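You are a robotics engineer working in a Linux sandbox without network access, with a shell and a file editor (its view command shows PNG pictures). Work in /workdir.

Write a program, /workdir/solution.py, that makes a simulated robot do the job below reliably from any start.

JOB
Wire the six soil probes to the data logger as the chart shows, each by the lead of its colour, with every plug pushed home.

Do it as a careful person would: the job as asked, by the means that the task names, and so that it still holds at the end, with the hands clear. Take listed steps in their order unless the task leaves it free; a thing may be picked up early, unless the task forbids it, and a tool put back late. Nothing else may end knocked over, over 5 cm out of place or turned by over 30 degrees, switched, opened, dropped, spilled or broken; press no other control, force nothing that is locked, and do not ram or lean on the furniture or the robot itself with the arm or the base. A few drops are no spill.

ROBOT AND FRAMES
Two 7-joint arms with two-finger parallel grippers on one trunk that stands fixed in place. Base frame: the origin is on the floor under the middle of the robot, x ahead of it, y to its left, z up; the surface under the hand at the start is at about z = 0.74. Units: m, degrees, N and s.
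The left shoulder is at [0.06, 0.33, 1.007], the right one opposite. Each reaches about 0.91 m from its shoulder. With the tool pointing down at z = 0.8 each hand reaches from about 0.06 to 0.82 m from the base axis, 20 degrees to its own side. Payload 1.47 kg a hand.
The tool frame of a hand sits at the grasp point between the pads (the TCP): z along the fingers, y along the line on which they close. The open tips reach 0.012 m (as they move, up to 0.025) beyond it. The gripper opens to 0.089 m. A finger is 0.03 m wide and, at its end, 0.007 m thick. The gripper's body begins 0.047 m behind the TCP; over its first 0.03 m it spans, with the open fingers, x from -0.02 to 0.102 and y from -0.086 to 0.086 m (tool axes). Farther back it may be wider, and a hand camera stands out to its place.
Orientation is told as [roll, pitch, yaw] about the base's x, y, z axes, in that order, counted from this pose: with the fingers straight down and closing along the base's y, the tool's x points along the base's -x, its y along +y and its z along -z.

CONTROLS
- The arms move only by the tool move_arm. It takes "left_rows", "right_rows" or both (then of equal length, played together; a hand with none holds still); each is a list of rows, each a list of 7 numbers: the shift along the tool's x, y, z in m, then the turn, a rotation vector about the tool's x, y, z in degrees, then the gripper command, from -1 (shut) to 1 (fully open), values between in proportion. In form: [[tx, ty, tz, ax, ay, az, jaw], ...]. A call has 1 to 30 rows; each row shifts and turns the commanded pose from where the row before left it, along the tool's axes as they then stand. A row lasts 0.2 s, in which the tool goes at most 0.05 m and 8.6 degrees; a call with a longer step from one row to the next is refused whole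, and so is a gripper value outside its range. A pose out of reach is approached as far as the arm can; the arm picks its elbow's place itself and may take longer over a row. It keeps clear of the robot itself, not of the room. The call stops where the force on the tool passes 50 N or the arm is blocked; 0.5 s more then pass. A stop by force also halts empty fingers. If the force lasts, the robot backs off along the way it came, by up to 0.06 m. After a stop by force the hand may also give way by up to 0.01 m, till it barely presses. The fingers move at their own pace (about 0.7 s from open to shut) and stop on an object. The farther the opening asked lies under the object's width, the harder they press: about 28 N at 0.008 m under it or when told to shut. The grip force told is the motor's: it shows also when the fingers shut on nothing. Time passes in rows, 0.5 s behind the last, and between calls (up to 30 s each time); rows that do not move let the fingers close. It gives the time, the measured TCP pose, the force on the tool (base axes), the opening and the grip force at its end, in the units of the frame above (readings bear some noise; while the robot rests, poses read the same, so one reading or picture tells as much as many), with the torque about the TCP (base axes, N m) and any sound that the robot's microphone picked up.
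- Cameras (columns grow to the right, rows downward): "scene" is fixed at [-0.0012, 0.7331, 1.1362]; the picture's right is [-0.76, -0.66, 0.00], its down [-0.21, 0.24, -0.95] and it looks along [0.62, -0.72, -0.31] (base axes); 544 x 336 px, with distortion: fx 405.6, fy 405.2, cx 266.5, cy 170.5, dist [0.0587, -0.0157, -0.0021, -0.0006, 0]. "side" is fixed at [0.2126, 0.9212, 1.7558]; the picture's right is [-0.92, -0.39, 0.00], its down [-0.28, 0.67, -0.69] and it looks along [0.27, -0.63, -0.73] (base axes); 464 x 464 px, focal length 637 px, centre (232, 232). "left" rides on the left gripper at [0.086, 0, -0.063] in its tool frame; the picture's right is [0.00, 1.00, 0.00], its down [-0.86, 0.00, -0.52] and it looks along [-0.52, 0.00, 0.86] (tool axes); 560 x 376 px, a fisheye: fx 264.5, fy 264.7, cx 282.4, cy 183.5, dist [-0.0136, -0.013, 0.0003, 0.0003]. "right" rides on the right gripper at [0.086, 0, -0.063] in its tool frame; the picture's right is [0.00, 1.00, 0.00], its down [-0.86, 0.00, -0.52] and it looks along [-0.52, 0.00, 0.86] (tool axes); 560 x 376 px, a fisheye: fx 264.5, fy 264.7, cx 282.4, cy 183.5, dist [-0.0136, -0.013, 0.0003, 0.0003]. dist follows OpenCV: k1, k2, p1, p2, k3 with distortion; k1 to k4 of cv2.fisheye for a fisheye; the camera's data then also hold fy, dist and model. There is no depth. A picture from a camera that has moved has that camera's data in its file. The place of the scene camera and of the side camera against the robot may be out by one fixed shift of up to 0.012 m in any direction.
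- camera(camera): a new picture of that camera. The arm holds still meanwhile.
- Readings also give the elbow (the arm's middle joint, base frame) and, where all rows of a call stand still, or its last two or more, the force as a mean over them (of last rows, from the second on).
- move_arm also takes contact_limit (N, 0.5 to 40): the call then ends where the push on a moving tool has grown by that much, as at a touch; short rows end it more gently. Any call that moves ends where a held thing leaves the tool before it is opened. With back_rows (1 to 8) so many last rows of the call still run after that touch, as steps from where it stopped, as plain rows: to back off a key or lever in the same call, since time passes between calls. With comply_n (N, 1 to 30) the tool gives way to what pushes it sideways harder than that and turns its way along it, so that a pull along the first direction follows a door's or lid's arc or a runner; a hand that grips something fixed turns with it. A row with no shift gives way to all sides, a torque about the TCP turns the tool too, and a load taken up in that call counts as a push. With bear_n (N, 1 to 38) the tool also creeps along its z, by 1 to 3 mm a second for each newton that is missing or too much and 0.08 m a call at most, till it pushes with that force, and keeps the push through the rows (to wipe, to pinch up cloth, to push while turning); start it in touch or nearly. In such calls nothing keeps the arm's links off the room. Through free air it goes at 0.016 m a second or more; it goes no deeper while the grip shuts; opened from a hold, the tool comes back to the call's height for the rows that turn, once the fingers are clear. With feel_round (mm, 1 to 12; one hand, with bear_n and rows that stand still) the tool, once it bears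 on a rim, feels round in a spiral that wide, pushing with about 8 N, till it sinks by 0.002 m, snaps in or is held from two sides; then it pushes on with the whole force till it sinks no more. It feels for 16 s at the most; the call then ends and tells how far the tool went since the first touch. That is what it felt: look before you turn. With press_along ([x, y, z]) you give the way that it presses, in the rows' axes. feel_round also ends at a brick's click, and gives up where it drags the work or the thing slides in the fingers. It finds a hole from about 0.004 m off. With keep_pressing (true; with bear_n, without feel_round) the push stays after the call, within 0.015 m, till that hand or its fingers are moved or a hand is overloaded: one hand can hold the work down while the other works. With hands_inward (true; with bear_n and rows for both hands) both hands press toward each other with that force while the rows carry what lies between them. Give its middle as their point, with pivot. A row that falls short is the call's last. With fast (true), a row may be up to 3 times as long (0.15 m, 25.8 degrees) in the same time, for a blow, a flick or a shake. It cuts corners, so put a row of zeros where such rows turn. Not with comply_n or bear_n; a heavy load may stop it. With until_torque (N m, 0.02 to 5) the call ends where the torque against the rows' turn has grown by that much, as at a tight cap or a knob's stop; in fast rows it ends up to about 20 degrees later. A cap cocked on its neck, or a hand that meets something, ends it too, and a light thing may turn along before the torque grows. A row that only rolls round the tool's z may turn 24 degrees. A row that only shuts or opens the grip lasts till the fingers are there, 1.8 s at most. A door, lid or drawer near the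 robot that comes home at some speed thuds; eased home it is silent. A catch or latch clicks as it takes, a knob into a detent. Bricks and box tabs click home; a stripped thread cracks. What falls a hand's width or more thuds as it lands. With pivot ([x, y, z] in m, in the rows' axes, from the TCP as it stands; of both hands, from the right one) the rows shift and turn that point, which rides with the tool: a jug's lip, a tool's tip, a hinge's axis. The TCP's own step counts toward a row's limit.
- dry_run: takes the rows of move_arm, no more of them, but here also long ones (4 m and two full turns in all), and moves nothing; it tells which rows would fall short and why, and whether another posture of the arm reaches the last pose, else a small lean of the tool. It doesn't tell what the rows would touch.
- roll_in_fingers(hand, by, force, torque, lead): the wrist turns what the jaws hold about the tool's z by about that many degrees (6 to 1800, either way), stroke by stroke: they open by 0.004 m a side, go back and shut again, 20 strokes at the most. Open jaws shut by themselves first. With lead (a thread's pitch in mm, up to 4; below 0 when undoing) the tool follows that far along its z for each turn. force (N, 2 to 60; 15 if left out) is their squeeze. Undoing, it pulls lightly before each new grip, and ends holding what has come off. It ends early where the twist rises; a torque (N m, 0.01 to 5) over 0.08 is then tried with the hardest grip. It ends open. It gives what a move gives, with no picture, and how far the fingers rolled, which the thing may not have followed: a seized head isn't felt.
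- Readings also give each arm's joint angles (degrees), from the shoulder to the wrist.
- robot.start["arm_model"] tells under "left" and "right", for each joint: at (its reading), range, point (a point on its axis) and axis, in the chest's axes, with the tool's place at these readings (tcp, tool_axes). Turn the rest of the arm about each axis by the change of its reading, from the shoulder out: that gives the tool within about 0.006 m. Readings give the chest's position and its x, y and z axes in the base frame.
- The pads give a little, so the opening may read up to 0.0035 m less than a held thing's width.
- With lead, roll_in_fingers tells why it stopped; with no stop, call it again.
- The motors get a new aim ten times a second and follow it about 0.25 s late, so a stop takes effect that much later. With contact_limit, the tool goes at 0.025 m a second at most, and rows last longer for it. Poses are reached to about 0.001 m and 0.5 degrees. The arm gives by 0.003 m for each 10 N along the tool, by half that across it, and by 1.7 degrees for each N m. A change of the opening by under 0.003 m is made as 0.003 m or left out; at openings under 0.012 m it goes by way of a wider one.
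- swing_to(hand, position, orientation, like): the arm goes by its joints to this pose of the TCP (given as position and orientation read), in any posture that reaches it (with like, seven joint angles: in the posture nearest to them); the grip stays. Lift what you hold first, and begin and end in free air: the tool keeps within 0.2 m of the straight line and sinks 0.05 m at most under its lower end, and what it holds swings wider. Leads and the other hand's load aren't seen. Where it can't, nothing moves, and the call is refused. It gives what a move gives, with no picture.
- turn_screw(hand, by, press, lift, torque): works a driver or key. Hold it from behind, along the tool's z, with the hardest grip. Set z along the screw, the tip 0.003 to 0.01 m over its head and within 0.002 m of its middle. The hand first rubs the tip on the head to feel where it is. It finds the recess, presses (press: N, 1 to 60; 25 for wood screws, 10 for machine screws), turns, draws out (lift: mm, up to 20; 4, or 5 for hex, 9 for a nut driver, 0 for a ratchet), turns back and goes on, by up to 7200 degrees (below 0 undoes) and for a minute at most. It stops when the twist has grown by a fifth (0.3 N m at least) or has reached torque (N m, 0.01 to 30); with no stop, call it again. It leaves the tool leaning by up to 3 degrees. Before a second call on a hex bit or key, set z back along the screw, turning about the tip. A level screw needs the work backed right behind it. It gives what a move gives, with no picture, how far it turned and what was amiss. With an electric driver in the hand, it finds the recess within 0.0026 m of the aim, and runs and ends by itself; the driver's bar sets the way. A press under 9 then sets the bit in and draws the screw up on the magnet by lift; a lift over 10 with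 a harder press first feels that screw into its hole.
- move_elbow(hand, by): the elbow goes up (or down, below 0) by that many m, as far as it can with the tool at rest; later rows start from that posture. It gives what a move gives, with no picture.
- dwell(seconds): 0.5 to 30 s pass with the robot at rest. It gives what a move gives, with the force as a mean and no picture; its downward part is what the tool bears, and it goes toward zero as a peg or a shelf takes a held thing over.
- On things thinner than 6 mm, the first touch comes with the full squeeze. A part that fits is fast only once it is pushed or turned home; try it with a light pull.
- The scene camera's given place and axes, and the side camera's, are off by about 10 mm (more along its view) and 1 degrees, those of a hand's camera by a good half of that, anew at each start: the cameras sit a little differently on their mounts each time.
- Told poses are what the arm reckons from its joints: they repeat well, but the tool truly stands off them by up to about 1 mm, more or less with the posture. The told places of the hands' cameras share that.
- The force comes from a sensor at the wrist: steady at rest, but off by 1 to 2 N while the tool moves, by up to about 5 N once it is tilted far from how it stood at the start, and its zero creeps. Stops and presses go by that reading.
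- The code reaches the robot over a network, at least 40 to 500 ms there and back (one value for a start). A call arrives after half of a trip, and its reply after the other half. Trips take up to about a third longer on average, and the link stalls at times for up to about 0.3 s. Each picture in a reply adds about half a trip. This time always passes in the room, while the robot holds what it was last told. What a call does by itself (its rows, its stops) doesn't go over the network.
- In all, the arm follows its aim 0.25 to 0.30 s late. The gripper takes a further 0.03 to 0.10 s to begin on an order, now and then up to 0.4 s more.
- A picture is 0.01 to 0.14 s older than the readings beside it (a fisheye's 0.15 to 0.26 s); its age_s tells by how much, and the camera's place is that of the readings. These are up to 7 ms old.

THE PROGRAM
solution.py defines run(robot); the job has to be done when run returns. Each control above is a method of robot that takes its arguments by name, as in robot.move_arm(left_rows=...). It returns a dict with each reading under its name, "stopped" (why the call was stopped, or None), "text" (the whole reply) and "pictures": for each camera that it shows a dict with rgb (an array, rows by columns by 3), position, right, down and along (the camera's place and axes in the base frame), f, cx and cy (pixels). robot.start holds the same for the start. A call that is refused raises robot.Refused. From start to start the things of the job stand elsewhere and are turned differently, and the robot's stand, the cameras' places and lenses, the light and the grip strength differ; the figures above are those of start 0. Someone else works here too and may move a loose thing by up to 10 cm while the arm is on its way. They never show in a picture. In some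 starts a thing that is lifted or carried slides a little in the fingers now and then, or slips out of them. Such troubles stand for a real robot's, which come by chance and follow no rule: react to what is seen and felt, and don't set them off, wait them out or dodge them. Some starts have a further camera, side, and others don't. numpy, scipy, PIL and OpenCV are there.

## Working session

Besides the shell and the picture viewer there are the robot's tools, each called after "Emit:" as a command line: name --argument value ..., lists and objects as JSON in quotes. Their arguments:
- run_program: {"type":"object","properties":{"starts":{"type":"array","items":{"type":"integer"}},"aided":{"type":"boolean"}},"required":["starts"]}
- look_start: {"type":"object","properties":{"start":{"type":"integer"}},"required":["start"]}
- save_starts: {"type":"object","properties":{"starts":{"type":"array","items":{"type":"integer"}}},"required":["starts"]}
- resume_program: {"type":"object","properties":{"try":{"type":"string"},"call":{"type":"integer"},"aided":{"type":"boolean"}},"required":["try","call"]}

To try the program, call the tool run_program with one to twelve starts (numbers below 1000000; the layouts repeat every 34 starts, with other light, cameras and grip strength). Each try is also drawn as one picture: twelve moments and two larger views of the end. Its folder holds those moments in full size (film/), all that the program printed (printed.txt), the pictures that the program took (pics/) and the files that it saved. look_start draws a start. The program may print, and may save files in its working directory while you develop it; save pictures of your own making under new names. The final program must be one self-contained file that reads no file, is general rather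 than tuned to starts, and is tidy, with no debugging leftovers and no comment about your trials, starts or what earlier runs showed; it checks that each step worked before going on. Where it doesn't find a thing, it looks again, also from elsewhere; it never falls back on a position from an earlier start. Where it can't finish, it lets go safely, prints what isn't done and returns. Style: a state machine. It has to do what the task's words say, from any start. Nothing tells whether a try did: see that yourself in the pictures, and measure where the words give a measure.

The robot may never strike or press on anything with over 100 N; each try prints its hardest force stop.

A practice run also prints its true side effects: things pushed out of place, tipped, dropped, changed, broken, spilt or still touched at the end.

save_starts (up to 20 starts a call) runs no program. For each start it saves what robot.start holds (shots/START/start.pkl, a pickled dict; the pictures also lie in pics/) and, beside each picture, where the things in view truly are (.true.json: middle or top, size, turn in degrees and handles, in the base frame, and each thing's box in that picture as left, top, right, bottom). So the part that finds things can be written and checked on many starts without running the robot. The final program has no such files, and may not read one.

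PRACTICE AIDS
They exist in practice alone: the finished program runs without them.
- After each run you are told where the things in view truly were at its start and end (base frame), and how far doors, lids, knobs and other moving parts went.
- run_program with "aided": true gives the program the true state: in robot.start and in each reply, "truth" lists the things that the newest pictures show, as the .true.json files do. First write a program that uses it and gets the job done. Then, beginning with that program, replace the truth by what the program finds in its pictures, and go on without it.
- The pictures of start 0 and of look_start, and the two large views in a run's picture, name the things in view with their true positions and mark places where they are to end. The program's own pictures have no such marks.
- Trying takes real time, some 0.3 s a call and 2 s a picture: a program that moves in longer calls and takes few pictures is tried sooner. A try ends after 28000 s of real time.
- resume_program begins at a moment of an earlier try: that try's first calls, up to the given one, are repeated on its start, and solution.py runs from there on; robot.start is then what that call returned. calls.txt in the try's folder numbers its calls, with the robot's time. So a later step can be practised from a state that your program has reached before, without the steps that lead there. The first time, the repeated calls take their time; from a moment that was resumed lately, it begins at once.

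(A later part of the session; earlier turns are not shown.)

```bash
cd /workdir && cat src/p3_plugs.py src/dev_wrap.py; cat sl.py lg.sh hl.sh show.py top.py
```

```text
# ---------------------------------------------------------------- the plugs

BARREL_RADIUS = 0.0065
BARREL_HALF = 0.014
BOOT_LENGTH = 0.010
PIN_LENGTH = 0.014
PLUG_PROFILE = np.array([  # along the plug, and its radius there
    [-0.02, 0.0045], [-0.01, 0.007], [-0.003, 0.007], [0.003, 0.007], [0.01, 0.007], [0.02, 0.003], [0.026, 0.003]])
PLUG_SPAN = np.arange(-52, 53, 2)  # millimetres from the barrel's middle toward the pin
PLUG_SPACING = 0.011  # two plugs can't lie closer than this
MAP_STEP = 0.0015
TAIL_STEP = 0.009
HUES = {  # log(red / green) and log(blue / green), counted from the grey of the table
    "red": (0.86, -0.07), "yellow": (0.10, -0.82), "green": (-0.57, -0.46),
    "blue": (-0.45, 0.57), "purple": (0.45, 0.75), "white": (0.0, 0.0),
}


@dataclass
class Plug:
    """The middle of a plug's barrel and the way that its pin points."""
    colour: str
    middle: np.ndarray
    yaw: float
    rise: float = 0.0
    score: float = 0.0
    clutter: np.ndarray = field(default_factory=lambda: np.zeros(len(PLUG_SPAN)))  # how much leads are in the fingers' way
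    tail: tuple = ()  # points along its lead, from the boot on

    @property
    def axis(self):
        return heading(self.yaw, self.rise)

    @property
    def tip(self):
        return self.middle + self.axis * (BARREL_HALF + PIN_LENGTH)

    def distance(self, points):
        """How far the points are from the plug's boot, barrel and pin."""
        spine = self.middle + np.outer(PLUG_PROFILE[:, 0], self.axis)
        return (norm(points[..., None, :] - spine) - PLUG_PROFILE[:, 1]).min(-1)

    def moved(self, change):
        """Shifted forward, to the left and up, then turned by a yaw and a rise."""
        shift = np.column_stack([heading(self.yaw), heading(self.yaw + np.pi / 2), UP]) @ change[:3]
        return replace(self, middle=self.middle + shift, yaw=wrap(self.yaw + change[3]), rise=self.rise + change[4])

    def seen_from(self, place, frame):
        """The plug in the frame that has this origin and these axes."""
        x, y, z = self.axis @ frame
        return replace(self, middle=(self.middle - place) @ frame, yaw=np.arctan2(y, x), rise=np.arcsin(z))

    def outline(self, eye, rays, blur):
        """How far each ray meets the plug's colour (barrel and cable), and how far its black boot."""
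        slope = rays @ self.axis
        steep = np.sqrt(1 - slope ** 2)
        offset = self.middle - eye
        nearest = (slope * (rays @ offset) - offset @ self.axis) / steep ** 2
        miss = np.abs(np.cross(rays, self.axis) @ offset) / steep

        def meets(start, end, radius):
            inside = np.sqrt(np.maximum(radius ** 2 - miss ** 2, 0)) * np.abs(slope)
            return (expit((radius - miss) / blur) * expit(((nearest - start) * steep + inside) / blur)
                    * expit(((end - nearest) * steep + inside) / blur))

        back = -BARREL_HALF - BOOT_LENGTH
        barrel = meets(-BARREL_HALF, BARREL_HALF, BARREL_RADIUS)
        boot = meets(back, -BARREL_HALF, np.interp(nearest, [back, -BARREL_HALF], [0.003, 0.0045]))
        cable = meets(back - 0.02, back, 0.002)
        from_behind = slope > 0
        boot = boot * (1 - np.where(from_behind, cable, barrel))
        return np.maximum(barrel, cable) * (1 - boot), boot


def disc(diameter, step):
    size = 2 * round(diameter / step / 2) + 1
    return cv2.getStructuringElement(cv2.MORPH_ELLIPSE, (size, size))


def ramp(values, low, high):
    return np.clip((values - low) / (high - low), 0, 1).astype(np.float32)


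def table_grid(boxes):
    """Points over the table in front of the boxes, as high as the axis of a lying plug."""
    middle = boxes[LOGGER].middle - (SOCKET_HEIGHT - BARREL_RADIUS) * UP
    return grid(middle, heading(0), heading(np.pi / 2), np.arange(-0.36, 0.06, MAP_STEP), np.arange(-0.54, 0.54, MAP_STEP))


def open_table(view, points, boxes):
    """Which points the view shows steeply enough, and with no box in the way."""
    back = view.place - points
    visible = view.shows(points) & (unit(back)[..., 2] > 0.55)
    for box in boxes:
        for height in np.arange(0, 0.14, 0.025):
            visible &= box.distance(points + back * height / back[..., 2:]) > 0.004
    return visible


def colour_maps(view, points, step):
    """For a level grid of points: how far each shows each lead's colour, and the black of a boot."""
    log = (np.log(view.sample(points) + 6) - view.grey).astype(np.float32)
    red, blue = log[..., 0] - log[..., 1], log[..., 2] - log[..., 1]
    maps = {}
    for colour, (hue_red, hue_blue) in HUES.items():
        strength = hue_red ** 2 + hue_blue ** 2
        if strength:
            along, aside = red * hue_red + blue * hue_blue, red * hue_blue - blue * hue_red
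            maps[colour] = ramp((along - np.abs(aside)) / strength, 0.1, 0.7)
    light = cv2.GaussianBlur(log.mean(2), (0, 0), 0.0005 / step)
    around = cv2.medianBlur((50 * np.clip(light + 3, 0, 5)).astype(np.uint8), len(disc(0.04, step))) / 50 - 3
    maps["white"] = (ramp(cv2.morphologyEx(light, cv2.MORPH_TOPHAT, disc(0.021, step)), 0.06, 0.25)
                     * ramp(light - around, 0.02, 0.14) * ramp(np.hypot(red, blue), 0.4, 0.25))
    dark = cv2.morphologyEx(log.max(2), cv2.MORPH_BLACKHAT, disc(0.017, step))
    maps["black"] = ramp(dark, 0.3, 1.1) * ramp(np.hypot(red, blue), 0.9, 0.4)
    return maps


def distinct(plugs):
    """The best seen of the plugs that stand for the same thing, the best first."""
    kept = []
    for plug in sorted(plugs, key=lambda plug: -plug.score):
        if all(norm(plug.middle - other.middle) > PLUG_SPACING for other in kept):
            kept.append(plug)
    return kept


def trace_lead(image, points, step, plug):
    """Points along the first stretch of a plug's lead. Where the map of its colour doesn't show it, it goes straight on."""
    place, yaw, tail = plug.middle - (BARREL_HALF + BOOT_LENGTH) * plug.axis, plug.yaw, []
    for _ in range(15):
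        yaws = yaw + np.arange(-35, 36, 5) * DEG
        probes = (place - points[0, 0] - np.multiply.outer(np.arange(0.004, 0.021, 0.002), [*map(heading, yaws)])) / step
        seen = map_coordinates(image, [probes[..., 1], probes[..., 0]], order=1).mean(0) * np.cos(yaws - yaw)
        if seen.max() > 0.25:
            yaw = yaws[seen.argmax()]
        place = place - TAIL_STEP * heading(yaw)
        tail.append(place)
    return tuple(tail)


def find_plugs(maps, points, step, colour):
    """The plugs of a colour in the maps of a grid whose columns follow x and whose rows follow y."""
    leads = {**maps, "white": ramp(cv2.blur(maps["white"], (2, 2)), 0.6, 1)}
    own, others = maps[colour], sum(leads[name] for name in HUES if name != colour)
    rows, columns = np.nonzero(cv2.GaussianBlur(own, (0, 0), 0.003 / step) > 0.6)
    yaws = np.arange(0, 2 * np.pi, 10 * DEG)

    def samples(image, along, aside, places=np.s_[:], turns=np.s_[:]):
        """For each place and yaw: a map at these millimetres along and beside the plug."""
        offsets = np.multiply.outer(np.exp(1j * yaws[turns]), np.add.outer(along, 1j * np.array(aside))) / (1000 * step)
        spots = np.round(np.add.outer((columns + 1j * rows)[places], offsets))
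        return image[np.clip(spots.imag.astype(int), 0, points.shape[0] - 1),
                     np.clip(spots.real.astype(int), 0, points.shape[1] - 1)]

    def share(image, along, aside):
        return samples(image, along, aside).mean((-2, -1))

    def clutter(place, turn):
        """Along the plug: 1 where a lead crosses it, and a little where one lies beside it."""
        def seen(image, aside):
            return ramp(samples(image, PLUG_SPAN, aside, place, turn), 0.4, 0.8)

        left, right = (seen(others + leads[colour], [side * 11, side * 12]).max(-1) for side in (1, -1))
        crossing = np.max([np.minimum(np.roll(left, k), np.roll(right, -k)) for k in range(-6, 7)], 0)
        beside = np.c_[seen(others, np.arange(-18, 19, 2)), seen(leads[colour], [-18, -16, -14, 14, 16, 18])]
        return np.max([crossing, ramp(seen(others, [-2, 0, 2]).mean(-1), 0.3, 0.9), 0.2 * beside.max(-1)], 0)

    barrel = share(own, np.linspace(-12, 12, 7), [-4, 0, 4])
    spill = (share(own, np.linspace(-12, 12, 5), [-11, 11]) + share(own, [-21, 21], [-5, 5])) / 2
    boot = 0.4 + 0.5 * ramp(share(maps["black"], [-22, -20, -18], [-1.5, 1.5]), 0.1, 0.7)
    scores = barrel * (1 - spill) * (boot + 0.1 * share(own, [-29, -33], [0]))
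    plugs = distinct([Plug(colour, points[rows[i], columns[i]], wrap(yaws[k]), 0.0, scores[i, k], clutter(i, k))
                      for i, k in enumerate(scores.argmax(1)) if scores[i, k] > 0.5])
    return [replace(plug, tail=trace_lead(own, points, step, plug)) for plug in plugs]


def fit_plug(views, plug, leeway):
    """Fits the plug's outline to the views. `leeway` is how far off it may be, as in Plug.moved.

    The score of the result is the share of the expected colour and black that the views show.
    """
    step, patches = 0.0006, []
    for view in views:
        points = grid(plug.middle, plug.axis, heading(plug.yaw + np.pi / 2),
                      np.arange(-0.05, 0.04, step), np.arange(-0.025, 0.025, step))
        maps, window = colour_maps(view, points, step), np.s_[21:-9, 20:-20]
        blur = 0.6 * norm(plug.middle - view.place) / view.focal[0]
        patches.append((view.place, unit(points[window] - view.place), blur,
                        np.array([maps[plug.colour][window], maps["black"][window]])))

    def compare(change):
        return [(np.array(plug.moved(change).outline(*sight)), seen) for *sight, seen in patches]

    def residuals(change):
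        return np.r_[np.concatenate([(drawn - seen).ravel() for drawn, seen in compare(change)]), 2 * change / leeway]

    change = least_squares(residuals, np.zeros(5), x_scale=[0.001] * 3 + [0.05] * 2, ftol=1e-4, max_nfev=25).x
    shares = [(drawn * seen).sum((1, 2)) / (drawn ** 2).sum((1, 2)) for drawn, seen in compare(change)]
    return replace(plug.moved(change), score=float(np.min(np.array(shares) @ [0.7, 0.3])))




# DEV ONLY
import pickle as _pickle, time as _time, contextlib as _ctx, traceback as _tb, sys as _sys
class _Logged:
    def __init__(s, robot):
        s._r = robot; s.start = robot.start; s.Refused = robot.Refused; s.log = []; s._keep('start', {}, robot.start)
    def _keep(s, name, k, r):
        c = dict(r); c['pictures'] = {h: {a: (cv2.imencode('.png', np.ascontiguousarray(b))[1] if a == 'rgb' else b) for a, b in p.items()} for h, p in (r.get('pictures') or {}).items() if h in HANDS}
        s.log.append((name, k, c))
    def __getattr__(s, name):
        f = getattr(s._r, name)
        def call(**k):
            try: r = f(**k)
            except s._r.Refused as e:
                s.log.append((name, k, str(e))); print(f'  #{len(s.log)-1} {name} REFUSED {e}'); raise
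            s._keep(name, k, r); n = len(s.log) - 1
            h = k.get('hand') or ('left' if 'left_rows' in k else 'right')
            if name == 'camera': print(f'  #{n} camera {k["camera"]}')
            elif name == 'dry_run': print(f'  #{n} dry', r['text'][:300].replace('\n', ' | '))
            else:
                extra = [l[:60] for l in r['text'].split('\n') if not l.startswith(('left_', 'right_', 'chest', 'time_s')) and 'joints allow' not in l]
                print(f'  #{n} {name[:5]} {h[0]} {len(k.get(h+"_rows", []))}', r[h+'_position'], r[h+'_orientation'], 'q', np.round(r[h+'_joint angles']).astype(int).tolist(), 'F', r[h+'_contact_force'], 'gap', r[h+'_finger_gap'], 't', r['time_s'], '>> ' + ' | '.join(extra) if extra else '')
            return r
        return call
import os as _os, zlib as _zlib, io as _io
class _P(_pickle.Pickler):
    def persistent_id(s, o):
        if isinstance(o, _Logged): return 'robot'
        if isinstance(o, dict) and 'left_position' in o: return 'readings'
        if isinstance(o, np.ndarray) and o.dtype == float and o.ndim == 3 and o.shape[1] > 200: return ('points', o[0, 0].copy(), o.shape)
        if isinstance(o, State): return ('state', o.name)
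        if isinstance(o, type) and o.__module__ == Job.__module__: return ('class', o.__name__)
class _U(_pickle.Unpickler):
    def persistent_load(s, p):
        if p == 'robot': return s.robot
        if p == 'readings': return s.readings
        if p[0] == 'state': return State[p[1]]
        if p[0] == 'class': return globals()[p[1]]
        return grid(p[1], heading(0), heading(np.pi / 2), np.arange(p[2][1]) * MAP_STEP, np.arange(p[2][0]) * MAP_STEP)
def _snap(job, state):
    _os.makedirs('snap', exist_ok=True); b = _io.BytesIO(); _P(b).dump((job, state, list((k, v) for k, v in job.arm.readings.items() if k != 'pictures')))
    open(f'snap/{len(job.arm.robot.log) - 1}.pkl', 'wb').write(_zlib.compress(b.getvalue(), 1))
def _unsnap(robot, run, call):
    u = _U(_io.BytesIO(_zlib.decompress(open(f'/workdir/runs/{run}/snap/{call}.pkl', 'rb').read()))); u.robot = robot; u.readings = {}
    job, state, items = u.load(); u.readings.update(items); return job, state
_step = Job.step
def _logged_step(s, state):
    r = s.route; t = _time.process_time(); np.set_printoptions(precision=4, suppress=True, linewidth=200)
    d = ''
    if state.name in ('LOOK', 'GRIP', 'RAKE') and r:
        p = r.plug; d = f"{p.colour} {p.middle} yaw {p.yaw/DEG:.0f} sc {p.score:.2f} c {r.cost:.2f} > {r.socket.box}.{r.socket.number} {r.arm.hand} sw {r.posture.swivel/DEG:.0f} grip {r.grip and tuple(vars(r.grip).values())} roll {r.twist and str(r.twist.roll)+'/'+str(r.twist.swing)}" + ('' if r.spot is None else f" spot {r.spot.middle} {r.spot.yaw/DEG:.0f}")
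    if state.name == 'PLAN': d = ' '.join(f'[{b.middle[0]:.4f} {b.middle[1]:.4f} {b.middle[2]:.4f} {b.yaw/DEG:.1f}]' for b in s.bench.boxes)
    print(' ==', state.name, d, f'(cpu {t:.0f})')
    global _job; _job = s
    _snap(s, state)
    return _step(s, state)
Job.step = _logged_step
_caught, _twist, _stuck, _track = Job.pin_is_caught, Arm.twist, Bench.stuck, Job.track
def _pin(s):
    global _job; _job = s
    d, b, o = s.depth(), s.arm.force, np.copysign(1, s.offset) * s.box.across; r = _caught(s); f = s.arm.force
    print('  depth', d, (f - b) @ o, (f - s.unloaded[0]) @ o, (s.unloaded[0] - f) @ s.box.inward); return r
def _tw(s, point, along, force, *a):
    _twist(s, point, along, force, *a); j = _job
    print('  push', force, j.depth() * 1000, (s.force - j.unloaded[0]) @ np.column_stack([j.box.inward, j.box.across, UP]))
def _st(s, view, socket):
    p = _stuck(s, view, socket); print('  seen', socket.box, socket.number, p and f'{1000 * (p.middle - s.seated(socket).middle) @ s.boxes[socket.box].inward:.1f} {p.score:.2f}'); return p
def _tr(s, n):
    global _job; _job = s
    r = _track(s, n); print('  moved', r[0]); return r
Job.pin_is_caught, Arm.twist, Bench.stuck, Job.track = _pin, _tw, _st, _tr
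_run = run
if 'RESUME' in globals():
    def _run(robot):
        job, state = _unsnap(robot, *RESUME[:2]); robot.log += [robot.log[0]] * RESUME[1]; n = 0
        while state is not State.END and n < RESUME[2]: state = job.step(state); n += 1
def run(robot):
    r = _Logged(robot); t = _time.time()
    with open('out.txt', 'w', buffering=1) as f, _ctx.redirect_stdout(f):
        try: _run(r)
        except Exception: _tb.print_exc(file=f)
    _pickle.dump(r.log, open('log.pkl', 'wb'))
    L = [l for l in open('out.txt') if not l.startswith(' ')]
    print(''.join(l for l in L if not l.startswith('Not done'))[-400:], sum(l.startswith('Not done') for l in L), 'not done', len(r.log), 'calls', round(_time.time() - t), 's')
import sys,re,glob
run=sys.argv[1]; a=int(sys.argv[2]) if len(sys.argv)>2 else 0; b=int(sys.argv[3]) if len(sys.argv)>3 else 99999
n=0; last=None; push=[]; line=''
def flush():
    global line
    if line: print(line)
    line=''
for l in open(sorted(glob.glob(f'/workdir/runs/{run}'))[-1]+'/out.txt'):
    m=re.match(r'  #(\d+)',l)
    if m:
        n=int(m.group(1))
        if a<=n<=b and 'left the t' in l: line+=' SLIP'
        if a<=n<=b and 'snap' in l: line+=' SNAP'
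        continue
    l=re.sub(r' +',' ',re.sub(r' \(cpu.*','',l.rstrip()))
    if l.startswith(' == PLAN'):
        v=[[float(x) for x in g.split()] for g in re.findall(r'\[(.*?)\]',l)]
        if last is None: last=v; print('boxes',[(round(x[0],3),round(x[1],3),x[3]) for x in v])
        for i,(p,q) in enumerate(zip(last,v)):
            if abs(p[0]-q[0])+abs(p[1]-q[1])>0.002 or abs(p[3]-q[3])>1:
                if a<=n<=b: line+=f' BOX{i} {1000*(q[0]-p[0]):+.0f} {1000*(q[1]-p[1]):+.0f} {q[3]-p[3]:+.1f}'
                last[i]=q
        continue
    if not a<=n<=b: continue
    if l.startswith((' == GRIP',' == RAKE')):
        flush(); m=re.match(r' == (\w+) (\w+) \[ ?(\S+) (\S+) \S+ ?\] yaw (\S+) sc (\S+) c (\S+) > (\S+) (\w)\w+ sw (\S+) grip (.*?) roll (\S+)( spot)?',l); g=m.groups()
        line=f"{n} {g[1]} {float(g[2]):.3f},{float(g[3]):.3f},{g[4]} c{g[6]} >{g[7]} {g[8]}{g[9]} {g[10].replace(' ','') if g[0]=='GRIP' else 'RAKE'}"+(f' r{g[11]}' if g[11] not in ('0','None','0/12') else '')+(' relay' if g[12] else '')
    elif l.startswith(' depth'): line+=f' d{float(l.split()[1])*1000:.1f}'+('' if len(l.split())<5 else f'({max(float(l.split()[2]),float(l.split()[3])):.1f}|{float(l.split()[4]):.0f})')
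    elif l.startswith(' push'): line+=f' {float(l.split()[2]):.1f}'
    elif l.startswith(' moved'): line+=f' MOVED{float(l.split()[1])*1000:.0f}' if float(l.split()[1])>0.004 else ''
    elif l.startswith(' seen'): line+=' @'+l.split()[3]
    elif l.startswith((' == SEARCH',' == REGRIP',' == INSPECT',' == FINISH')): line+=' '+l.split()[1]
    elif not l.startswith(' '): line+=f' !{n} '+l[:70]
flush()
#!/bin/bash
# lg.sh RUN from to : compact log
awk -v a=$2 -v b=$3 '/^  #/{n=substr($1,2)+0} n>=a&&n<=b' runs/$1*/out.txt | sed -E 's/q \[([^]]*), (-?[0-9]+)\]/q7 \2/; s/stopped in row ([0-9]+) \((left|right) hand\): the force on the tool ch[a-z ]*/STOP\1/; s/move_ //; s/, / /g' | cut -c1-${4:-170}
#!/bin/bash
./lg.sh $1 0 9999 150 | grep -v "^ == PLAN\|^ == REGRIP\|^ == PUSH" | awk '/#/{ if ($0 ~ /heard|fell|short|leant|REFU/ || $0 ~ /2[5-9]\.[0-9]\] gap|3[0-9]\.[0-9]\] gap/) print; next} {print}' | sed -E 's/([0-9]\.[0-9]{4})[0-9]+/\1/g; s/ gap.* t / /; s/ \(cpu.*//' | cut -c1-140
import sys
from dev import *
run=sys.argv[1]; ns=[int(a) for a in sys.argv[2].split(',')]; crop=eval(sys.argv[3]) if len(sys.argv)>3 else None; sc=float(sys.argv[4]) if len(sys.argv)>4 else 1
V={v.n:v for v in views(run)}
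ns=[min(V,key=lambda k:abs(k-n)) for n in ns]
ims=[V[n].rgb if not crop else V[n].rgb[crop[1]:crop[3],crop[0]:crop[2]] for n in ns]
ims=[label(cv2.resize(i[::-1,::-1],None,fx=sc,fy=sc,interpolation=cv2.INTER_CUBIC),n) for i,n in zip(ims,ns)]
save(ims,max(1,min(len(ims),1200//ims[0].shape[1])))
import sys,re
from dev import *
import sol
def tops(run,ns=None,step=0.0025):
    txt=open(glob.glob(f'/workdir/runs/{run}')[0]+'/out.txt').read()
    m=re.search(r'== PLAN \[.*?\] \[(\S+) (\S+)',txt); x,y=float(m.group(1)),float(m.group(2))
    pts=sol.grid(np.array([x+0.03,y+0.45,0.745]),np.array([0,-1.,0]),np.array([-1.,0,0]),np.arange(0,0.9,step),np.arange(0,0.39,step))
    G=[(int(a),b+'>'+c) for a,b,c in re.findall(r'#(\d+) camera \w+\n == GRIP (\w+).*?> (\S+)',txt)]
    V={v.n:v for v in views(run)}; out=[]
    for n,l in G:
        if ns and n not in ns: continue
        v=V[n]; im=(v.sample(pts)*v.shows(pts)[...,None]).astype(np.uint8)
        out.append(label(np.ascontiguousarray(im),f'{n} {l}'))
    return out
if __name__=='__main__':
    ims=[]
    for r in sys.argv[1:]: ims+=tops(r)[:12]
    save(ims,4)
```

```bash
cd /workdir && python sl.py 069_start7; ./lg.sh 069_start7 520 640 190
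```

```text
boxes [(0.663, 0.283, 12.3), (0.652, 0.009, 0.3), (0.689, -0.27, -7.2)]
45 red 0.446,0.150,-87 c0.02 >0.0 l-60 (7,0,9,0) d4.7(3.4|1) 8.2 11.0 SNAP 13.4
80 white 0.500,-0.079,100 c0.03 >2.1 r-60 (7,0,9,0) d6.3(3.5|3) 12.1 SNAP 16.4
111 purple 0.639,-0.109,81 c0.26 >2.2 r-60 RAKE
122 purple 0.590,-0.111,80 c0.31 >2.2 r-60 (0,-12,-32,-4) relay
145 purple 0.514,-0.122,105 c0.10 >2.2 r-60 (7,0,9,0) d6.9(2.2|2) 10.7 13.4 SNAP 15.3
177 green 0.626,0.022,-94 c0.26 >0.2 r-60 RAKE
189 green 0.580,0.020,-90 c0.30 >0.2 r-60 (0,0,-32,-6) relay
215 green 0.563,-0.044,-104 c0.04 >0.2 l-60 (7,0,9,0) r-14/12 d5.8(3.9|1) 9.4 10.0 SNAP 14.0 BOX0 +1 +1 +0.0
249 blue 0.422,-0.105,107 c0.12 >2.0 r-60 (12,0,9,0) r7/12 d7.0(3.4|2) 10.7 11.9 12.4 SNAP 15.2 BOX2 -1 +2 +0.4
283 yellow 0.525,0.021,-119 c0.23 >0.1 r-60 (0,0,-32,0) relay
307 yellow 0.485,-0.028,-121 c0.18 >0.1 l-60 (0,0,-5,-2) relay !318 GRIP: the fingers don't get the yellow plug alone
325 yellow 0.485,-0.028,-123 c0.26 >0.1 l-60 (0,0,-32,0) relay
348 yellow 0.509,-0.075,-123 c0.03 >0.1 l-60 (7,0,9,0) d-0.7(0.1|-0) d0.6(-0.3|2) d-0.8(0.0|-0) d-0.8(0.1|-0) d-0.4(-0.0|-0) d3.3(3.6|-1) 7.6 9.8 SNAP 14.4
396 red 0.482,0.156,-84 c0.04 >1.1 r-25 (12,0,9,0) d6.1(3.5|1) 12.4 14.7 SNAP 17.8
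432 yellow 0.500,0.030,-121 c0.05 >1.0 l-60 (7,0,9,0) r-7/12 d4.6(2.6|1) 9.1 10.1 SNAP 13.8
467 green 0.540,0.022,-101 c0.06 >1.3 r-25 (7,0,9,0) r-14/12 d5.8(3.2|5) SNAP 14.8
502 blue 0.457,-0.093,109 c0.01 >1.2 l10 (3,0,9,0) d4.6(2.8|-3) 10.8 SNAP 13.1
533 white 0.535,-0.146,85 c0.12 >1.5 l10 (7,0,9,0) r-7/12 d4.7(2.9|2) 7.0 9.2 10.0 11.5 12.8 14.6 15.9 REGRIP MOVED5 @-5.1 REGRIP @-5.1 12.7 16.1 REGRIP MOVED5 @-4.1 14.1 17.1 REGRIP MOVED6 @-3.7 13.8 17.7 REGRIP MOVED6 @-2.4 BOX1 +9 -3 +6.9 SEARCH SEARCH SEARCH SEARCH SEARCH SEARCH SEARCH FINISH !660 Not done: the purple plug is not home in its logger. !660 Not done: the white plug is not home in its logger.
  #520 l 15 [0.5941 0.0318 0.8599] [0.2 -3.0 0.3] q7 -134 F [0.0 -0.2 -0.5] gap 0.0127 t 1278.9 
  #521 l 2 [0.5941 0.0319 0.8601] [0.2 -3.0 0.3] q7 -134 F [-0.1 -0.3 -0.5] gap 0.0127 t 1280.2 
 == AIM  (cpu 113)
  #522 camera left
  moved 0.0013381250279048283
 == FEEL  (cpu 113)
  #523 l 5 [0.6108 0.0318 0.8044] [0.1 -3.1 -0.2] q7 -134 F [0.0 -0.3 -0.4] gap 0.0127 t 1285.1 
  #524 l 14 [0.6196 0.0311 0.8052] [0.2 -2.8 0.4] q7 -134 F [2.8 -0.8 -1.4] gap 0.0127 t 1288.8 >> STOP14
  #525 l 4 [0.6192 0.0309 0.8051] [-0.1 -3.0 0.8] q7 -134 F [2.8 2.0 -2.2] gap 0.0127 t 1290.6 
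  depth 0.004553939640457949 2.799990099938115 2.2925460469284316 -2.8061063099449424
 == PUSH  (cpu 113)
  #526 l 8 [0.6261 0.0309 0.8043] [0.2 -2.0 0.8] q7 -135 F [-11.7 6.4 4.6] gap 0.0127 t 1293.1 
  push 12.98829776652263 10.75630732403068 [-11.6821  -6.7311   5.    ]
  #527 l 8 [0.6285 0.0308 0.8043] [0.3 -1.9 0.7] q7 -135 F [-12.7 5.2 3.4] gap 0.0127 t 1295.6 >> heard: snap
  push 13.73829776652263 13.119152606912323 [-12.6853  -5.5338   3.8   ]
 == RELEASE  (cpu 113)
  #528 l 1 [0.6285 0.031 0.8044] [0.3 -1.8 0.6] q7 -136 F [0.1 -0.1 0.0] gap 0.0217 t 1297.3 
  #529 l 5 [0.6081 0.0309 0.8497] [-0.2 -2.7 0.6] q7 -135 F [0.2 -0.1 -0.1] gap 0.0217 t 1299.2 
  #530 camera left
  moved 0.00030234240735722986
 == PLAN [0.6644 0.2837 0.7840 12.3] [0.6536 0.0094 0.7846 0.1] [0.6882 -0.2687 0.7849 -6.8] (cpu 113)
 == LOOK white [ 0.5339 -0.1455  0.7461] yaw 90 sc 0.92 c 0.04 > 1.5 left sw 10 grip (7 0 9 0) roll -7/12 (cpu 114)
  #531 l 3 [0.6086 0.0306 0.9296] [-0.2 -2.7 0.6] q7 -138 F [0.1 -0.5 -0.4] gap 0.0217 t 1302.5 
  #532 l 15 [0.4919 -0.1151 0.9298] [0.0 -7.2 89.8] q7 -34 F [0.1 -0.2 0.0] gap 0.0217 t 1306.4 
  #533 camera left
 == GRIP white [ 0.5348 -0.146   0.746 ] yaw 85 sc 0.86 c 0.12 > 1.5 left sw 10 grip (7 0 9 0) roll -7/12 (cpu 116)
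  #534 l 3 [0.5325 -0.1697 0.8649] [0.0 -7.0 85.3] q7 -40 F [-0.1 0.0 -0.5] gap 0.0217 t 1310.2 
  #535 l 4 [0.5334 -0.1628 0.8056] [0.0 -7.0 85.4] q7 -39 F [0.0 -0.4 -0.1] gap 0.0217 t 1313.8 
  #536 camera left
  #537 l 1 [0.5339 -0.1563 0.7827] [0.1 0.0 84.6] q7 -40 F [0.2 -0.5 0.1] gap 0.0217 t 1316.4 
  #538 l 7 [0.5342 -0.1561 0.7712] [0.0 -0.1 84.6] q7 -40 F [2.3 -1.5 1.9] gap 0.022 t 1318.7 
  #539 l 12 [0.5341 -0.1564 0.7687] [0.1 -0.1 84.7] q7 -40 F [0.5 -0.4 1.4] gap 0.0217 t 1321.1 >> STOP8
  #540 l 1 [0.5339 -0.1555 0.7688] [0.1 -0.1 84.7] q7 -40 F [0.9 -0.7 0.8] gap 0.0217 t 1322.3 
  #541 l 1 [0.5338 -0.1556 0.7689] [0.1 -0.1 84.6] q7 -40 F [0.1 -0.3 0.4] gap 0.0127 t 1323.6 
  #542 l 1 [0.5339 -0.1555 0.7707] [0.1 -0.1 84.6] q7 -40 F [0.2 -0.3 -0.4] gap 0.0127 t 1324.7 
  #543 l 12 [0.5303 -0.19 0.7705] [0.0 -0.1 84.7] q7 -39 F [0.1 -0.2 -0.2] gap 0.0127 t 1328.0 
 == CARRY  (cpu 116)
  #544 l 8 [0.5306 -0.1906 0.794] [0.1 -0.1 84.6] q7 -40 F [0.1 -0.3 -0.4] gap 0.0127 t 1330.7 
  #545 l 12 [0.5303 -0.1905 0.829] [0.1 -0.1 84.6] q7 -40 F [0.0 -0.3 -0.4] gap 0.0127 t 1333.9 
  #546 l 7 [0.5404 -0.1756 0.8289] [-1.3 -1.0 70.7] q7 -53 F [-0.1 -0.5 -0.1] gap 0.0127 t 1336.2 
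  #547 l 7 [0.5522 -0.1601 0.8297] [-2.4 -2.4 56.4] q7 -67 F [0.2 -0.6 -0.1] gap 0.0127 t 1338.5 
  #548 l 7 [0.5626 -0.1454 0.8289] [-3.5 -3.5 42.7] q7 -80 F [0.0 -0.5 -0.1] gap 0.0127 t 1340.8 
  #549 l 6 [0.5686 -0.1311 0.8288] [-4.5 -4.7 28.6] q7 -94 F [0.0 -0.4 -0.2] gap 0.0127 t 1342.9 
  #550 l 5 [0.5679 -0.1159 0.8296] [-6.1 -6.0 14.9] q7 -106 F [-0.3 -0.2 -0.4] gap 0.0127 t 1344.7 
  #551 l 6 [0.565 -0.1 0.8302] [-7.0 -7.1 0.9] q7 -120 F [0.1 -0.7 -0.2] gap 0.0127 t 1346.9 
  #552 l 15 [0.5949 -0.1018 0.8598] [-7.0 -7.1 0.9] q7 -124 F [0.0 -0.4 -0.3] gap 0.0127 t 1350.8 
  #553 l 2 [0.5947 -0.1017 0.8595] [-7.0 -7.1 0.9] q7 -124 F [0.1 -0.3 -0.3] gap 0.0127 t 1352.0 
 == AIM  (cpu 116)
  #554 camera left
  moved 0.00027118650348088006
 == FEEL  (cpu 116)
  #555 l 5 [0.6095 -0.101 0.8041] [-7.0 -7.1 0.9] q7 -125 F [0.0 -0.4 -0.1] gap 0.0127 t 1356.8 
  #556 l 15 [0.619 -0.1012 0.8031] [-7.0 -6.9 0.9] q7 -126 F [-0.6 -1.1 -2.9] gap 0.0127 t 1360.9 >> STOP15
  #557 l 4 [0.6162 -0.0999 0.804] [-7.2 -6.8 0.6] q7 -126 F [-2.3 -3.3 -3.2] gap 0.0127 t 1362.6 
  depth 0.0046843697879091995 2.197131472739514 2.8961191599805303 2.3048847717822394
 == PUSH  (cpu 116)
  #558 l 8 [0.6215 -0.1008 0.8038] [-7.3 -6.3 0.8] q7 -127 F [-6.9 -2.7 -0.6] gap 0.0127 t 1365.1 
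  push 8.938174212269 6.969849029508227 [-6.9039  2.2884 -0.5   ]
  #559 l 8 [0.6238 -0.1009 0.8042] [-7.4 -6.0 0.7] q7 -128 F [-7.8 -3.4 -0.6] gap 0.0127 t 1367.6 
  push 9.688174212269 9.158006501485485 [-7.805   2.9868 -0.5   ]
  #560 l 8 [0.6249 -0.1014 0.8044] [-7.6 -5.3 1.0] q7 -128 F [-10.3 -2.0 2.2] gap 0.0127 t 1370.1 
  push 10.438174212269 10.01804437202382 [-10.3027   1.5826   2.3   ]
  #561 l 8 [0.6266 -0.1012 0.8047] [-7.6 -4.7 0.6] q7 -130 F [-11.0 -2.8 1.7] gap 0.0127 t 1372.6 
  push 11.188174212269 11.477244050809244 [-11.004    2.3815   1.8   ]
  #562 l 8 [0.6282 -0.1014 0.8053] [-7.7 -4.0 0.5] q7 -131 F [-10.9 -4.8 1.6] gap 0.0127 t 1375.1 
  push 11.438174212269 12.807693156063467 [-10.9074   4.3816   1.7   ]
  #563 l 8 [0.63 -0.1019 0.8052] [-7.8 -3.8 0.9] q7 -131 F [-10.4 -4.6 2.7] gap 0.0127 t 1377.6 
  push 11.438174212269 14.550888468506265 [-10.4071   4.1825   2.8   ]
  #564 l 8 [0.6315 -0.1018 0.8051] [-7.8 -3.4 0.3] q7 -132 F [-11.8 -5.5 2.9] gap 0.0127 t 1380.1 
  push 11.438174212269 15.865269255823469 [-11.8086   5.0801   3.    ]
 == REGRIP  (cpu 117)
  #565 l 1 [0.6318 -0.1017 0.8054] [-7.8 -3.3 0.3] q7 -132 F [0.0 -0.2 -0.2] gap 0.0217 t 1381.8 
  #566 l 5 [0.6136 -0.0952 0.8475] [-7.1 -3.8 0.9] q7 -130 F [0.0 -0.2 0.0] gap 0.022 t 1383.7 
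  #567 l 3 [0.6068 -0.1013 0.8504] [-7.8 -3.5 0.5] q7 -130 F [0.3 -0.2 -0.2] gap 0.0217 t 1385.2 
  #568 camera left
  moved 0.005391670989408485
  seen 1 5 -5.1 0.92
 == HOLD  (cpu 117)
  #569 l 3 [0.5988 -0.0948 0.9301] [-7.8 -3.5 0.5] q7 -131 F [0.1 -0.2 -0.5] gap 0.0217 t 1387.6 
  #570 l 24 [0.681 0.2602 0.9289] [10.3 9.9 156.6] q7 -26 F [0.1 -0.3 0.0] gap 0.022 t 1393.3 
  #571 r 1 [0.3294 -0.3795 0.9901] [-0.2 0.1 -55.2] q7 -166 F [1.3 0.5 1.0] gap 0.0217 t 1394.5 
  #572 swing r 0 [0.4797 -0.08 0.9796] [-0.1 -0.1 -6.9] q7 -142 F [1.3 1.0 0.9] gap 0.0217 t 1398.5 
  #573 r 6 [0.6035 -0.1059 0.9298] [0.2 -2.8 1.6] q7 -156 F [1.5 1.1 0.6] gap 0.0217 t 1400.8 
  #574 l 5 [0.6808 0.0602 0.9287] [10.0 9.8 156.9] q7 -4 F [0.2 -0.4 -0.1] gap 0.022 t 1403.0 
  #575 l 1 [0.6808 0.0604 0.9285] [10.1 9.8 156.9] q7 -4 F [0.1 -0.2 -0.1] gap 0.0 t 1404.4 
  #576 l 2 [0.6882 0.0423 0.8668] [10.0 9.8 156.9] q7 -4 F [0.1 -0.3 0.0] gap 0.0 t 1407.9 
  #577 l 11 [0.6882 0.0421 0.8565] [10.1 9.8 156.9] q7 -4 F [0.0 -0.3 0.6] gap 0.0 t 1410.2 >> STOP7
  #578 l 4 [0.6885 0.0419 0.8563] [10.0 10.0 156.9] q7 -4 F [-4.5 2.5 12.2] gap 0.0 t 1412.0 
  #579 l 4 [0.6882 0.042 0.8562] [9.9 10.7 156.9] q7 -4 F [-6.5 4.2 28.3] gap 0.0 t 1413.6 
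  #580 l 4 [0.6877 0.0422 0.8563] [9.9 11.7 157.0] q7 -4 F [2.3 0.6 28.1] gap 0.0 t 1415.3 
  #581 l 4 [0.6873 0.0422 0.8564] [9.8 12.1 157.0] q7 -4 F [5.6 -0.2 29.4] gap 0.0 t 1417.0 
  #582 r 5 [0.6026 -0.1063 0.8475] [0.2 -2.9 1.6] q7 -155 F [1.3 0.8 1.0] gap 0.0217 t 1418.8 
 == REGRIP  (cpu 117)
  #583 camera right
  moved 0.0013636662738662666
  seen 1 5 -5.1 0.91
  #584 r 4 [0.6266 -0.1049 0.8019] [0.2 -2.9 1.6] q7 -156 F [1.2 0.9 1.0] gap 0.0217 t 1423.2 
  #585 r 1 [0.6271 -0.1048 0.8023] [0.2 -2.9 1.6] q7 -156 F [0.6 0.3 1.1] gap 0.0127 t 1424.5 
 == PUSH  (cpu 117)
  #586 r 8 [0.6316 -0.105 0.8011] [-0.2 -2.4 1.7] q7 -156 F [-11.9 -2.4 5.8] gap 0.0127 t 1427.2 
  push 12.773423351462027 12.652861522843677 [-13.1935   2.9037   4.8   ]
  #587 r 8 [0.6351 -0.1054 0.8012] [-0.3 -2.3 1.7] q7 -155 F [-10.9 -1.7 4.2] gap 0.0127 t 1429.7 
  push 13.523423351462027 16.108003733864248 [-12.1729   2.2342   3.2   ]
 == REGRIP  (cpu 117)
  #588 r 1 [0.641 -0.1051 0.8023] [0.0 -3.3 1.6] q7 -155 F [1.2 1.0 0.9] gap 0.0217 t 1431.0 
  #589 r 5 [0.616 -0.1062 0.847] [0.0 -3.3 1.6] q7 -155 F [1.4 0.7 1.0] gap 0.0217 t 1432.9 
  #590 camera right
  moved 0.005475900316484944
  seen 1 5 -4.1 0.92
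  #591 r 4 [0.6332 -0.107 0.8014] [-0.1 -3.0 3.4] q7 -156 F [1.0 0.5 0.9] gap 0.0217 t 1437.1 
  #592 r 1 [0.6341 -0.1064 0.8021] [0.1 -3.1 3.4] q7 -157 F [2.5 1.2 2.1] gap 0.0127 t 1439.3 
 == PUSH  (cpu 118)
  #593 r 8 [0.6388 -0.1065 0.8007] [-0.1 -1.5 3.7] q7 -157 F [-8.5 -0.9 6.0] gap 0.0127 t 1441.9 
  push 12.970504784454011 14.104595579543059 [-9.5693  0.7991  5.1   ]
  #594 r 8 [0.642 -0.107 0.8007] [-0.1 -1.0 4.4] q7 -158 F [-11.1 -2.3 6.6] gap 0.0127 t 1444.3 
  push 13.720504784454011 17.10103602519639 [-12.2523   2.0327   5.7   ]
 == REGRIP  (cpu 118)
  #595 r 1 [0.6477 -0.1067 0.8018] [0.1 -1.5 4.4] q7 -158 F [0.9 0.7 0.9] gap 0.0217 t 1445.9 
  #596 r 5 [0.6225 -0.1081 0.8469] [0.1 -1.5 4.4] q7 -158 F [1.0 0.5 0.7] gap 0.0217 t 1447.8 
  #597 camera right
  moved 0.005848250807249868
  seen 1 5 -3.7 0.90
  #598 r 4 [0.6404 -0.1075 0.8014] [0.0 -3.2 5.0] q7 -158 F [1.3 0.8 0.7] gap 0.0217 t 1451.9 
  #599 r 1 [0.6399 -0.1074 0.8018] [0.0 -3.1 5.3] q7 -158 F [-1.5 1.3 1.2] gap 0.0127 t 1453.2 
 == PUSH  (cpu 118)
  #600 r 8 [0.6439 -0.1074 0.8013] [-0.5 -3.0 5.6] q7 -158 F [-8.8 -1.7 5.7] gap 0.0127 t 1455.6 
  push 12.6295846840695 13.792788101690627 [-10.2925   1.5247   5.    ]
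  #601 r 8 [0.6481 -0.1078 0.8013] [-0.5 -2.2 5.9] q7 -158 F [-10.8 -1.8 4.7] gap 0.0127 t 1458.1 
  push 13.3795846840695 17.688218116553067 [-12.2929   1.4334   4.    ]
 == REGRIP  (cpu 118)
  #602 r 1 [0.6524 -0.1077 0.802] [0.2 -3.0 5.3] q7 -158 F [1.7 0.7 0.7] gap 0.0217 t 1459.4 
  #603 r 5 [0.6275 -0.1099 0.8466] [0.2 -3.0 5.3] q7 -158 F [1.4 0.7 0.7] gap 0.0217 t 1461.3 
  #604 camera right
  moved 0.005534440513741085
  seen 1 5 -2.4 0.91
  #605 r 3 [0.6274 -0.109 0.9306] [0.2 -2.9 5.4] q7 -159 F [1.3 0.9 0.7] gap 0.0217 t 1463.7 
  #606 l 2 [0.6797 0.0437 0.8974] [10.1 9.8 156.9] q7 -3 F [0.0 -0.6 -0.1] gap 0.0 t 1465.8 
  #607 l 1 [0.688 0.0433 0.931] [9.9 12.0 156.9] q7 -3 F [-0.1 -0.4 -0.1] gap 0.0 t 1467.6 
  #608 l 6 [0.6881 0.2434 0.9321] [9.9 12.0 157.0] q7 -24 F [0.1 -0.3 0.0] gap 0.0 t 1470.0 
  #609 l 18 [0.3312 0.4021 0.9715] [-0.2 0.3 60.1] q7 -135 F [0.0 -0.3 -0.3] gap 0.0 t 1475.3 
 == PLAN [0.6644 0.2837 0.7840 12.3] [0.6609 0.0060 0.7846 7.2] [0.6882 -0.2687 0.7849 -6.8] (cpu 118)
 == LOOK purple [ 0.5444 -0.219   0.7461] yaw 80 sc 0.56 c 0.23 > 1.4 right sw -60 grip (7 0 9 0) roll 7/12 (cpu 120)
  #610 r 5 [0.4616 -0.1094 0.9916] [0.0 -2.7 5.4] q7 -157 F [1.4 0.9 0.7] gap 0.0217 t 1479.3 
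  #611 swing r 0 [0.4806 -0.0802 0.9803] [-0.1 -0.1 105.2] q7 71 F [1.3 0.6 0.7] gap 0.0217 t 1484.8 
  #612 r 9 [0.5425 -0.23 0.9303] [0.0 -7.2 80.0] q7 72 F [1.3 0.6 0.9] gap 0.0217 t 1487.5 
  #613 camera right
 == PLAN [0.6644 0.2837 0.7840 12.3] [0.6609 0.0060 0.7846 7.2] [0.6882 -0.2687 0.7849 -6.8] (cpu 121)
 == LOOK purple [ 0.5504 -0.186   0.7461] yaw 70 sc 0.58 c 0.13 > 1.4 right sw -60 grip (7 0 9 0) roll 7/12 (cpu 121)
  #614 r 9 [0.5467 -0.197 0.9299] [0.0 -7.1 70.1] q7 85 F [1.1 0.9 1.0] gap 0.0217 t 1492.4 
  #615 camera right
 == PLAN [0.6644 0.2837 0.7840 12.3] [0.6609 0.0060 0.7846 7.2] [0.6882 -0.2687 0.7849 -6.8] (cpu 122)
 == SEARCH  (cpu 122)
  #616 r 3 [0.4602 -0.1968 0.9902] [-0.2 -7.2 70.1] q7 86 F [1.1 0.8 0.7] gap 0.0217 t 1495.6 
  #617 swing r 0 [0.4806 -0.0798 0.9803] [-0.1 0.0 -31.7] q7 -129 F [1.6 0.8 0.8] gap 0.0217 t 1500.9 
  #618 r 9 [0.513 -0.1177 0.9193] [-0.3 0.0 -20.1] q7 -151 F [1.4 1.0 0.8] gap 0.0217 t 1503.6 
  #619 camera right
 == PLAN [0.6644 0.2837 0.7840 12.3] [0.6609 0.0060 0.7846 7.2] [0.6882 -0.2687 0.7849 -6.8] (cpu 124)
 == LOOK purple [ 0.5474 -0.1815  0.7461] yaw 70 sc 0.57 c 0.13 > 1.4 right sw -60 grip (7 0 9 0) roll 7/12 (cpu 124)
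  #620 r 3 [0.4603 -0.1168 0.9896] [-0.2 -0.1 -20.0] q7 -143 F [1.1 1.1 0.8] gap 0.0217 t 1507.4 
  #621 swing r 0 [0.481 -0.0793 0.98] [0.2 0.1 90.6] q7 85 F [1.2 1.0 0.9] gap 0.0217 t 1512.9 
  #622 r 9 [0.544 -0.1921 0.9298] [0.0 -7.2 70.1] q7 86 F [1.2 1.2 1.2] gap 0.0217 t 1515.6 
  #623 camera right
 == PLAN [0.6644 0.2837 0.7840 12.3] [0.6609 0.0060 0.7846 7.2] [0.6882 -0.2687 0.7849 -6.8] (cpu 125)
 == SEARCH  (cpu 125)
  #624 r 12 [0.3299 -0.3797 0.9703] [0.1 -0.3 34.3] q7 94 F [1.3 1.0 0.5] gap 0.0217 t 1520.4 
  #625 l 15 [0.5122 0.1221 0.9209] [-0.2 -0.1 9.8] q7 -143 F [0.1 -0.4 -0.3] gap 0.0 t 1524.3 
  #626 camera left
 == PLAN [0.6644 0.2837 0.7840 12.3] [0.6609 0.0060 0.7846 7.2] [0.6882 -0.2687 0.7849 -6.8] (cpu 126)
 == LOOK purple [ 0.5489 -0.186   0.7461] yaw 70 sc 0.74 c 0.13 > 1.4 right sw -60 grip (7 0 9 0) roll 7/12 (cpu 127)
  #627 l 12 [0.3293 0.4021 0.9715] [0.0 -0.1 60.1] q7 -134 F [0.1 -0.5 -0.2] gap 0.0 t 1529.8 
  #628 r 15 [0.5447 -0.1963 0.9288] [0.0 -6.8 70.2] q7 86 F [1.5 0.9 0.9] gap 0.0217 t 1533.7 
  #629 camera right
 == PLAN [0.6644 0.2837 0.7840 12.3] [0.6609 0.0060 0.7846 7.2] [0.6882 -0.2687 0.7849 -6.8] (cpu 128)
 == SEARCH  (cpu 128)
  #630 r 3 [0.4599 -0.1965 0.9895] [-0.3 -6.9 70.1] q7 88 F [0.9 0.9 0.7] gap 0.0217 t 1537.0 
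  #631 swing r 0 [0.4808 -0.08 0.9798] [-0.1 0.0 -31.7] q7 -129 F [1.6 1.3 1.1] gap 0.0217 t 1542.3 
  #632 r 9 [0.4828 -0.0674 0.9401] [-0.2 0.0 -13.1] q7 -148 F [1.3 1.3 0.8] gap 0.0217 t 1545.0 
  #633 camera right
 == PLAN [0.6644 0.2837 0.7840 12.3] [0.6609 0.0060 0.7846 7.2] [0.6882 -0.2687 0.7849 -6.8] (cpu 129)
 == LOOK purple [ 0.5474 -0.183   0.7461] yaw 70 sc 0.74 c 0.13 > 1.4 right sw -60 grip (7 0 9 0) roll 7/12 (cpu 130)
  #634 r 2 [0.4605 -0.0669 0.9907] [-0.1 -0.1 -13.1] q7 -138 F [1.0 1.5 1.2] gap 0.0217 t 1548.4 
  #635 swing r 0 [0.4809 -0.0801 0.9799] [-0.1 -0.1 90.7] q7 85 F [1.1 0.9 0.8] gap 0.0217 t 1553.8 
  #636 r 9 [0.5439 -0.1934 0.9299] [-0.1 -6.8 70.1] q7 86 F [1.4 1.2 1.1] gap 0.0217 t 1556.6 
  #637 camera right
 == PLAN [0.6644 0.2837 0.7840 12.3] [0.6609 0.0060 0.7846 7.2] [0.6882 -0.2687 0.7849 -6.8] (cpu 131)
 == SEARCH  (cpu 131)
  #638 r 12 [0.3297 -0.3795 0.9696] [0.1 -0.4 34.5] q7 93 F [1.2 1.0 0.8] gap 0.0217 t 1561.3 
  #639 l 15 [0.4821 0.1719 0.9402] [0.0 0.3 9.8] q7 -150 F [-0.1 -0.4 -0.3] gap 0.0 t 1565.2 
  #640 camera left
 == PLAN [0.6644 0.2837 0.7840 12.3] [0.6609 0.0060 0.7846 7.2] [0.6882 -0.2687 0.7849 -6.8] (cpu 132)
 == LOOK purple [ 0.5489 -0.1875  0.7461] yaw -90 sc 0.50 c 0.20 > 1.4 right sw -60 grip (0 0 -16 0) roll None spot [ 0.5804 -0.123   0.7461] 120 (cpu 146)
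```

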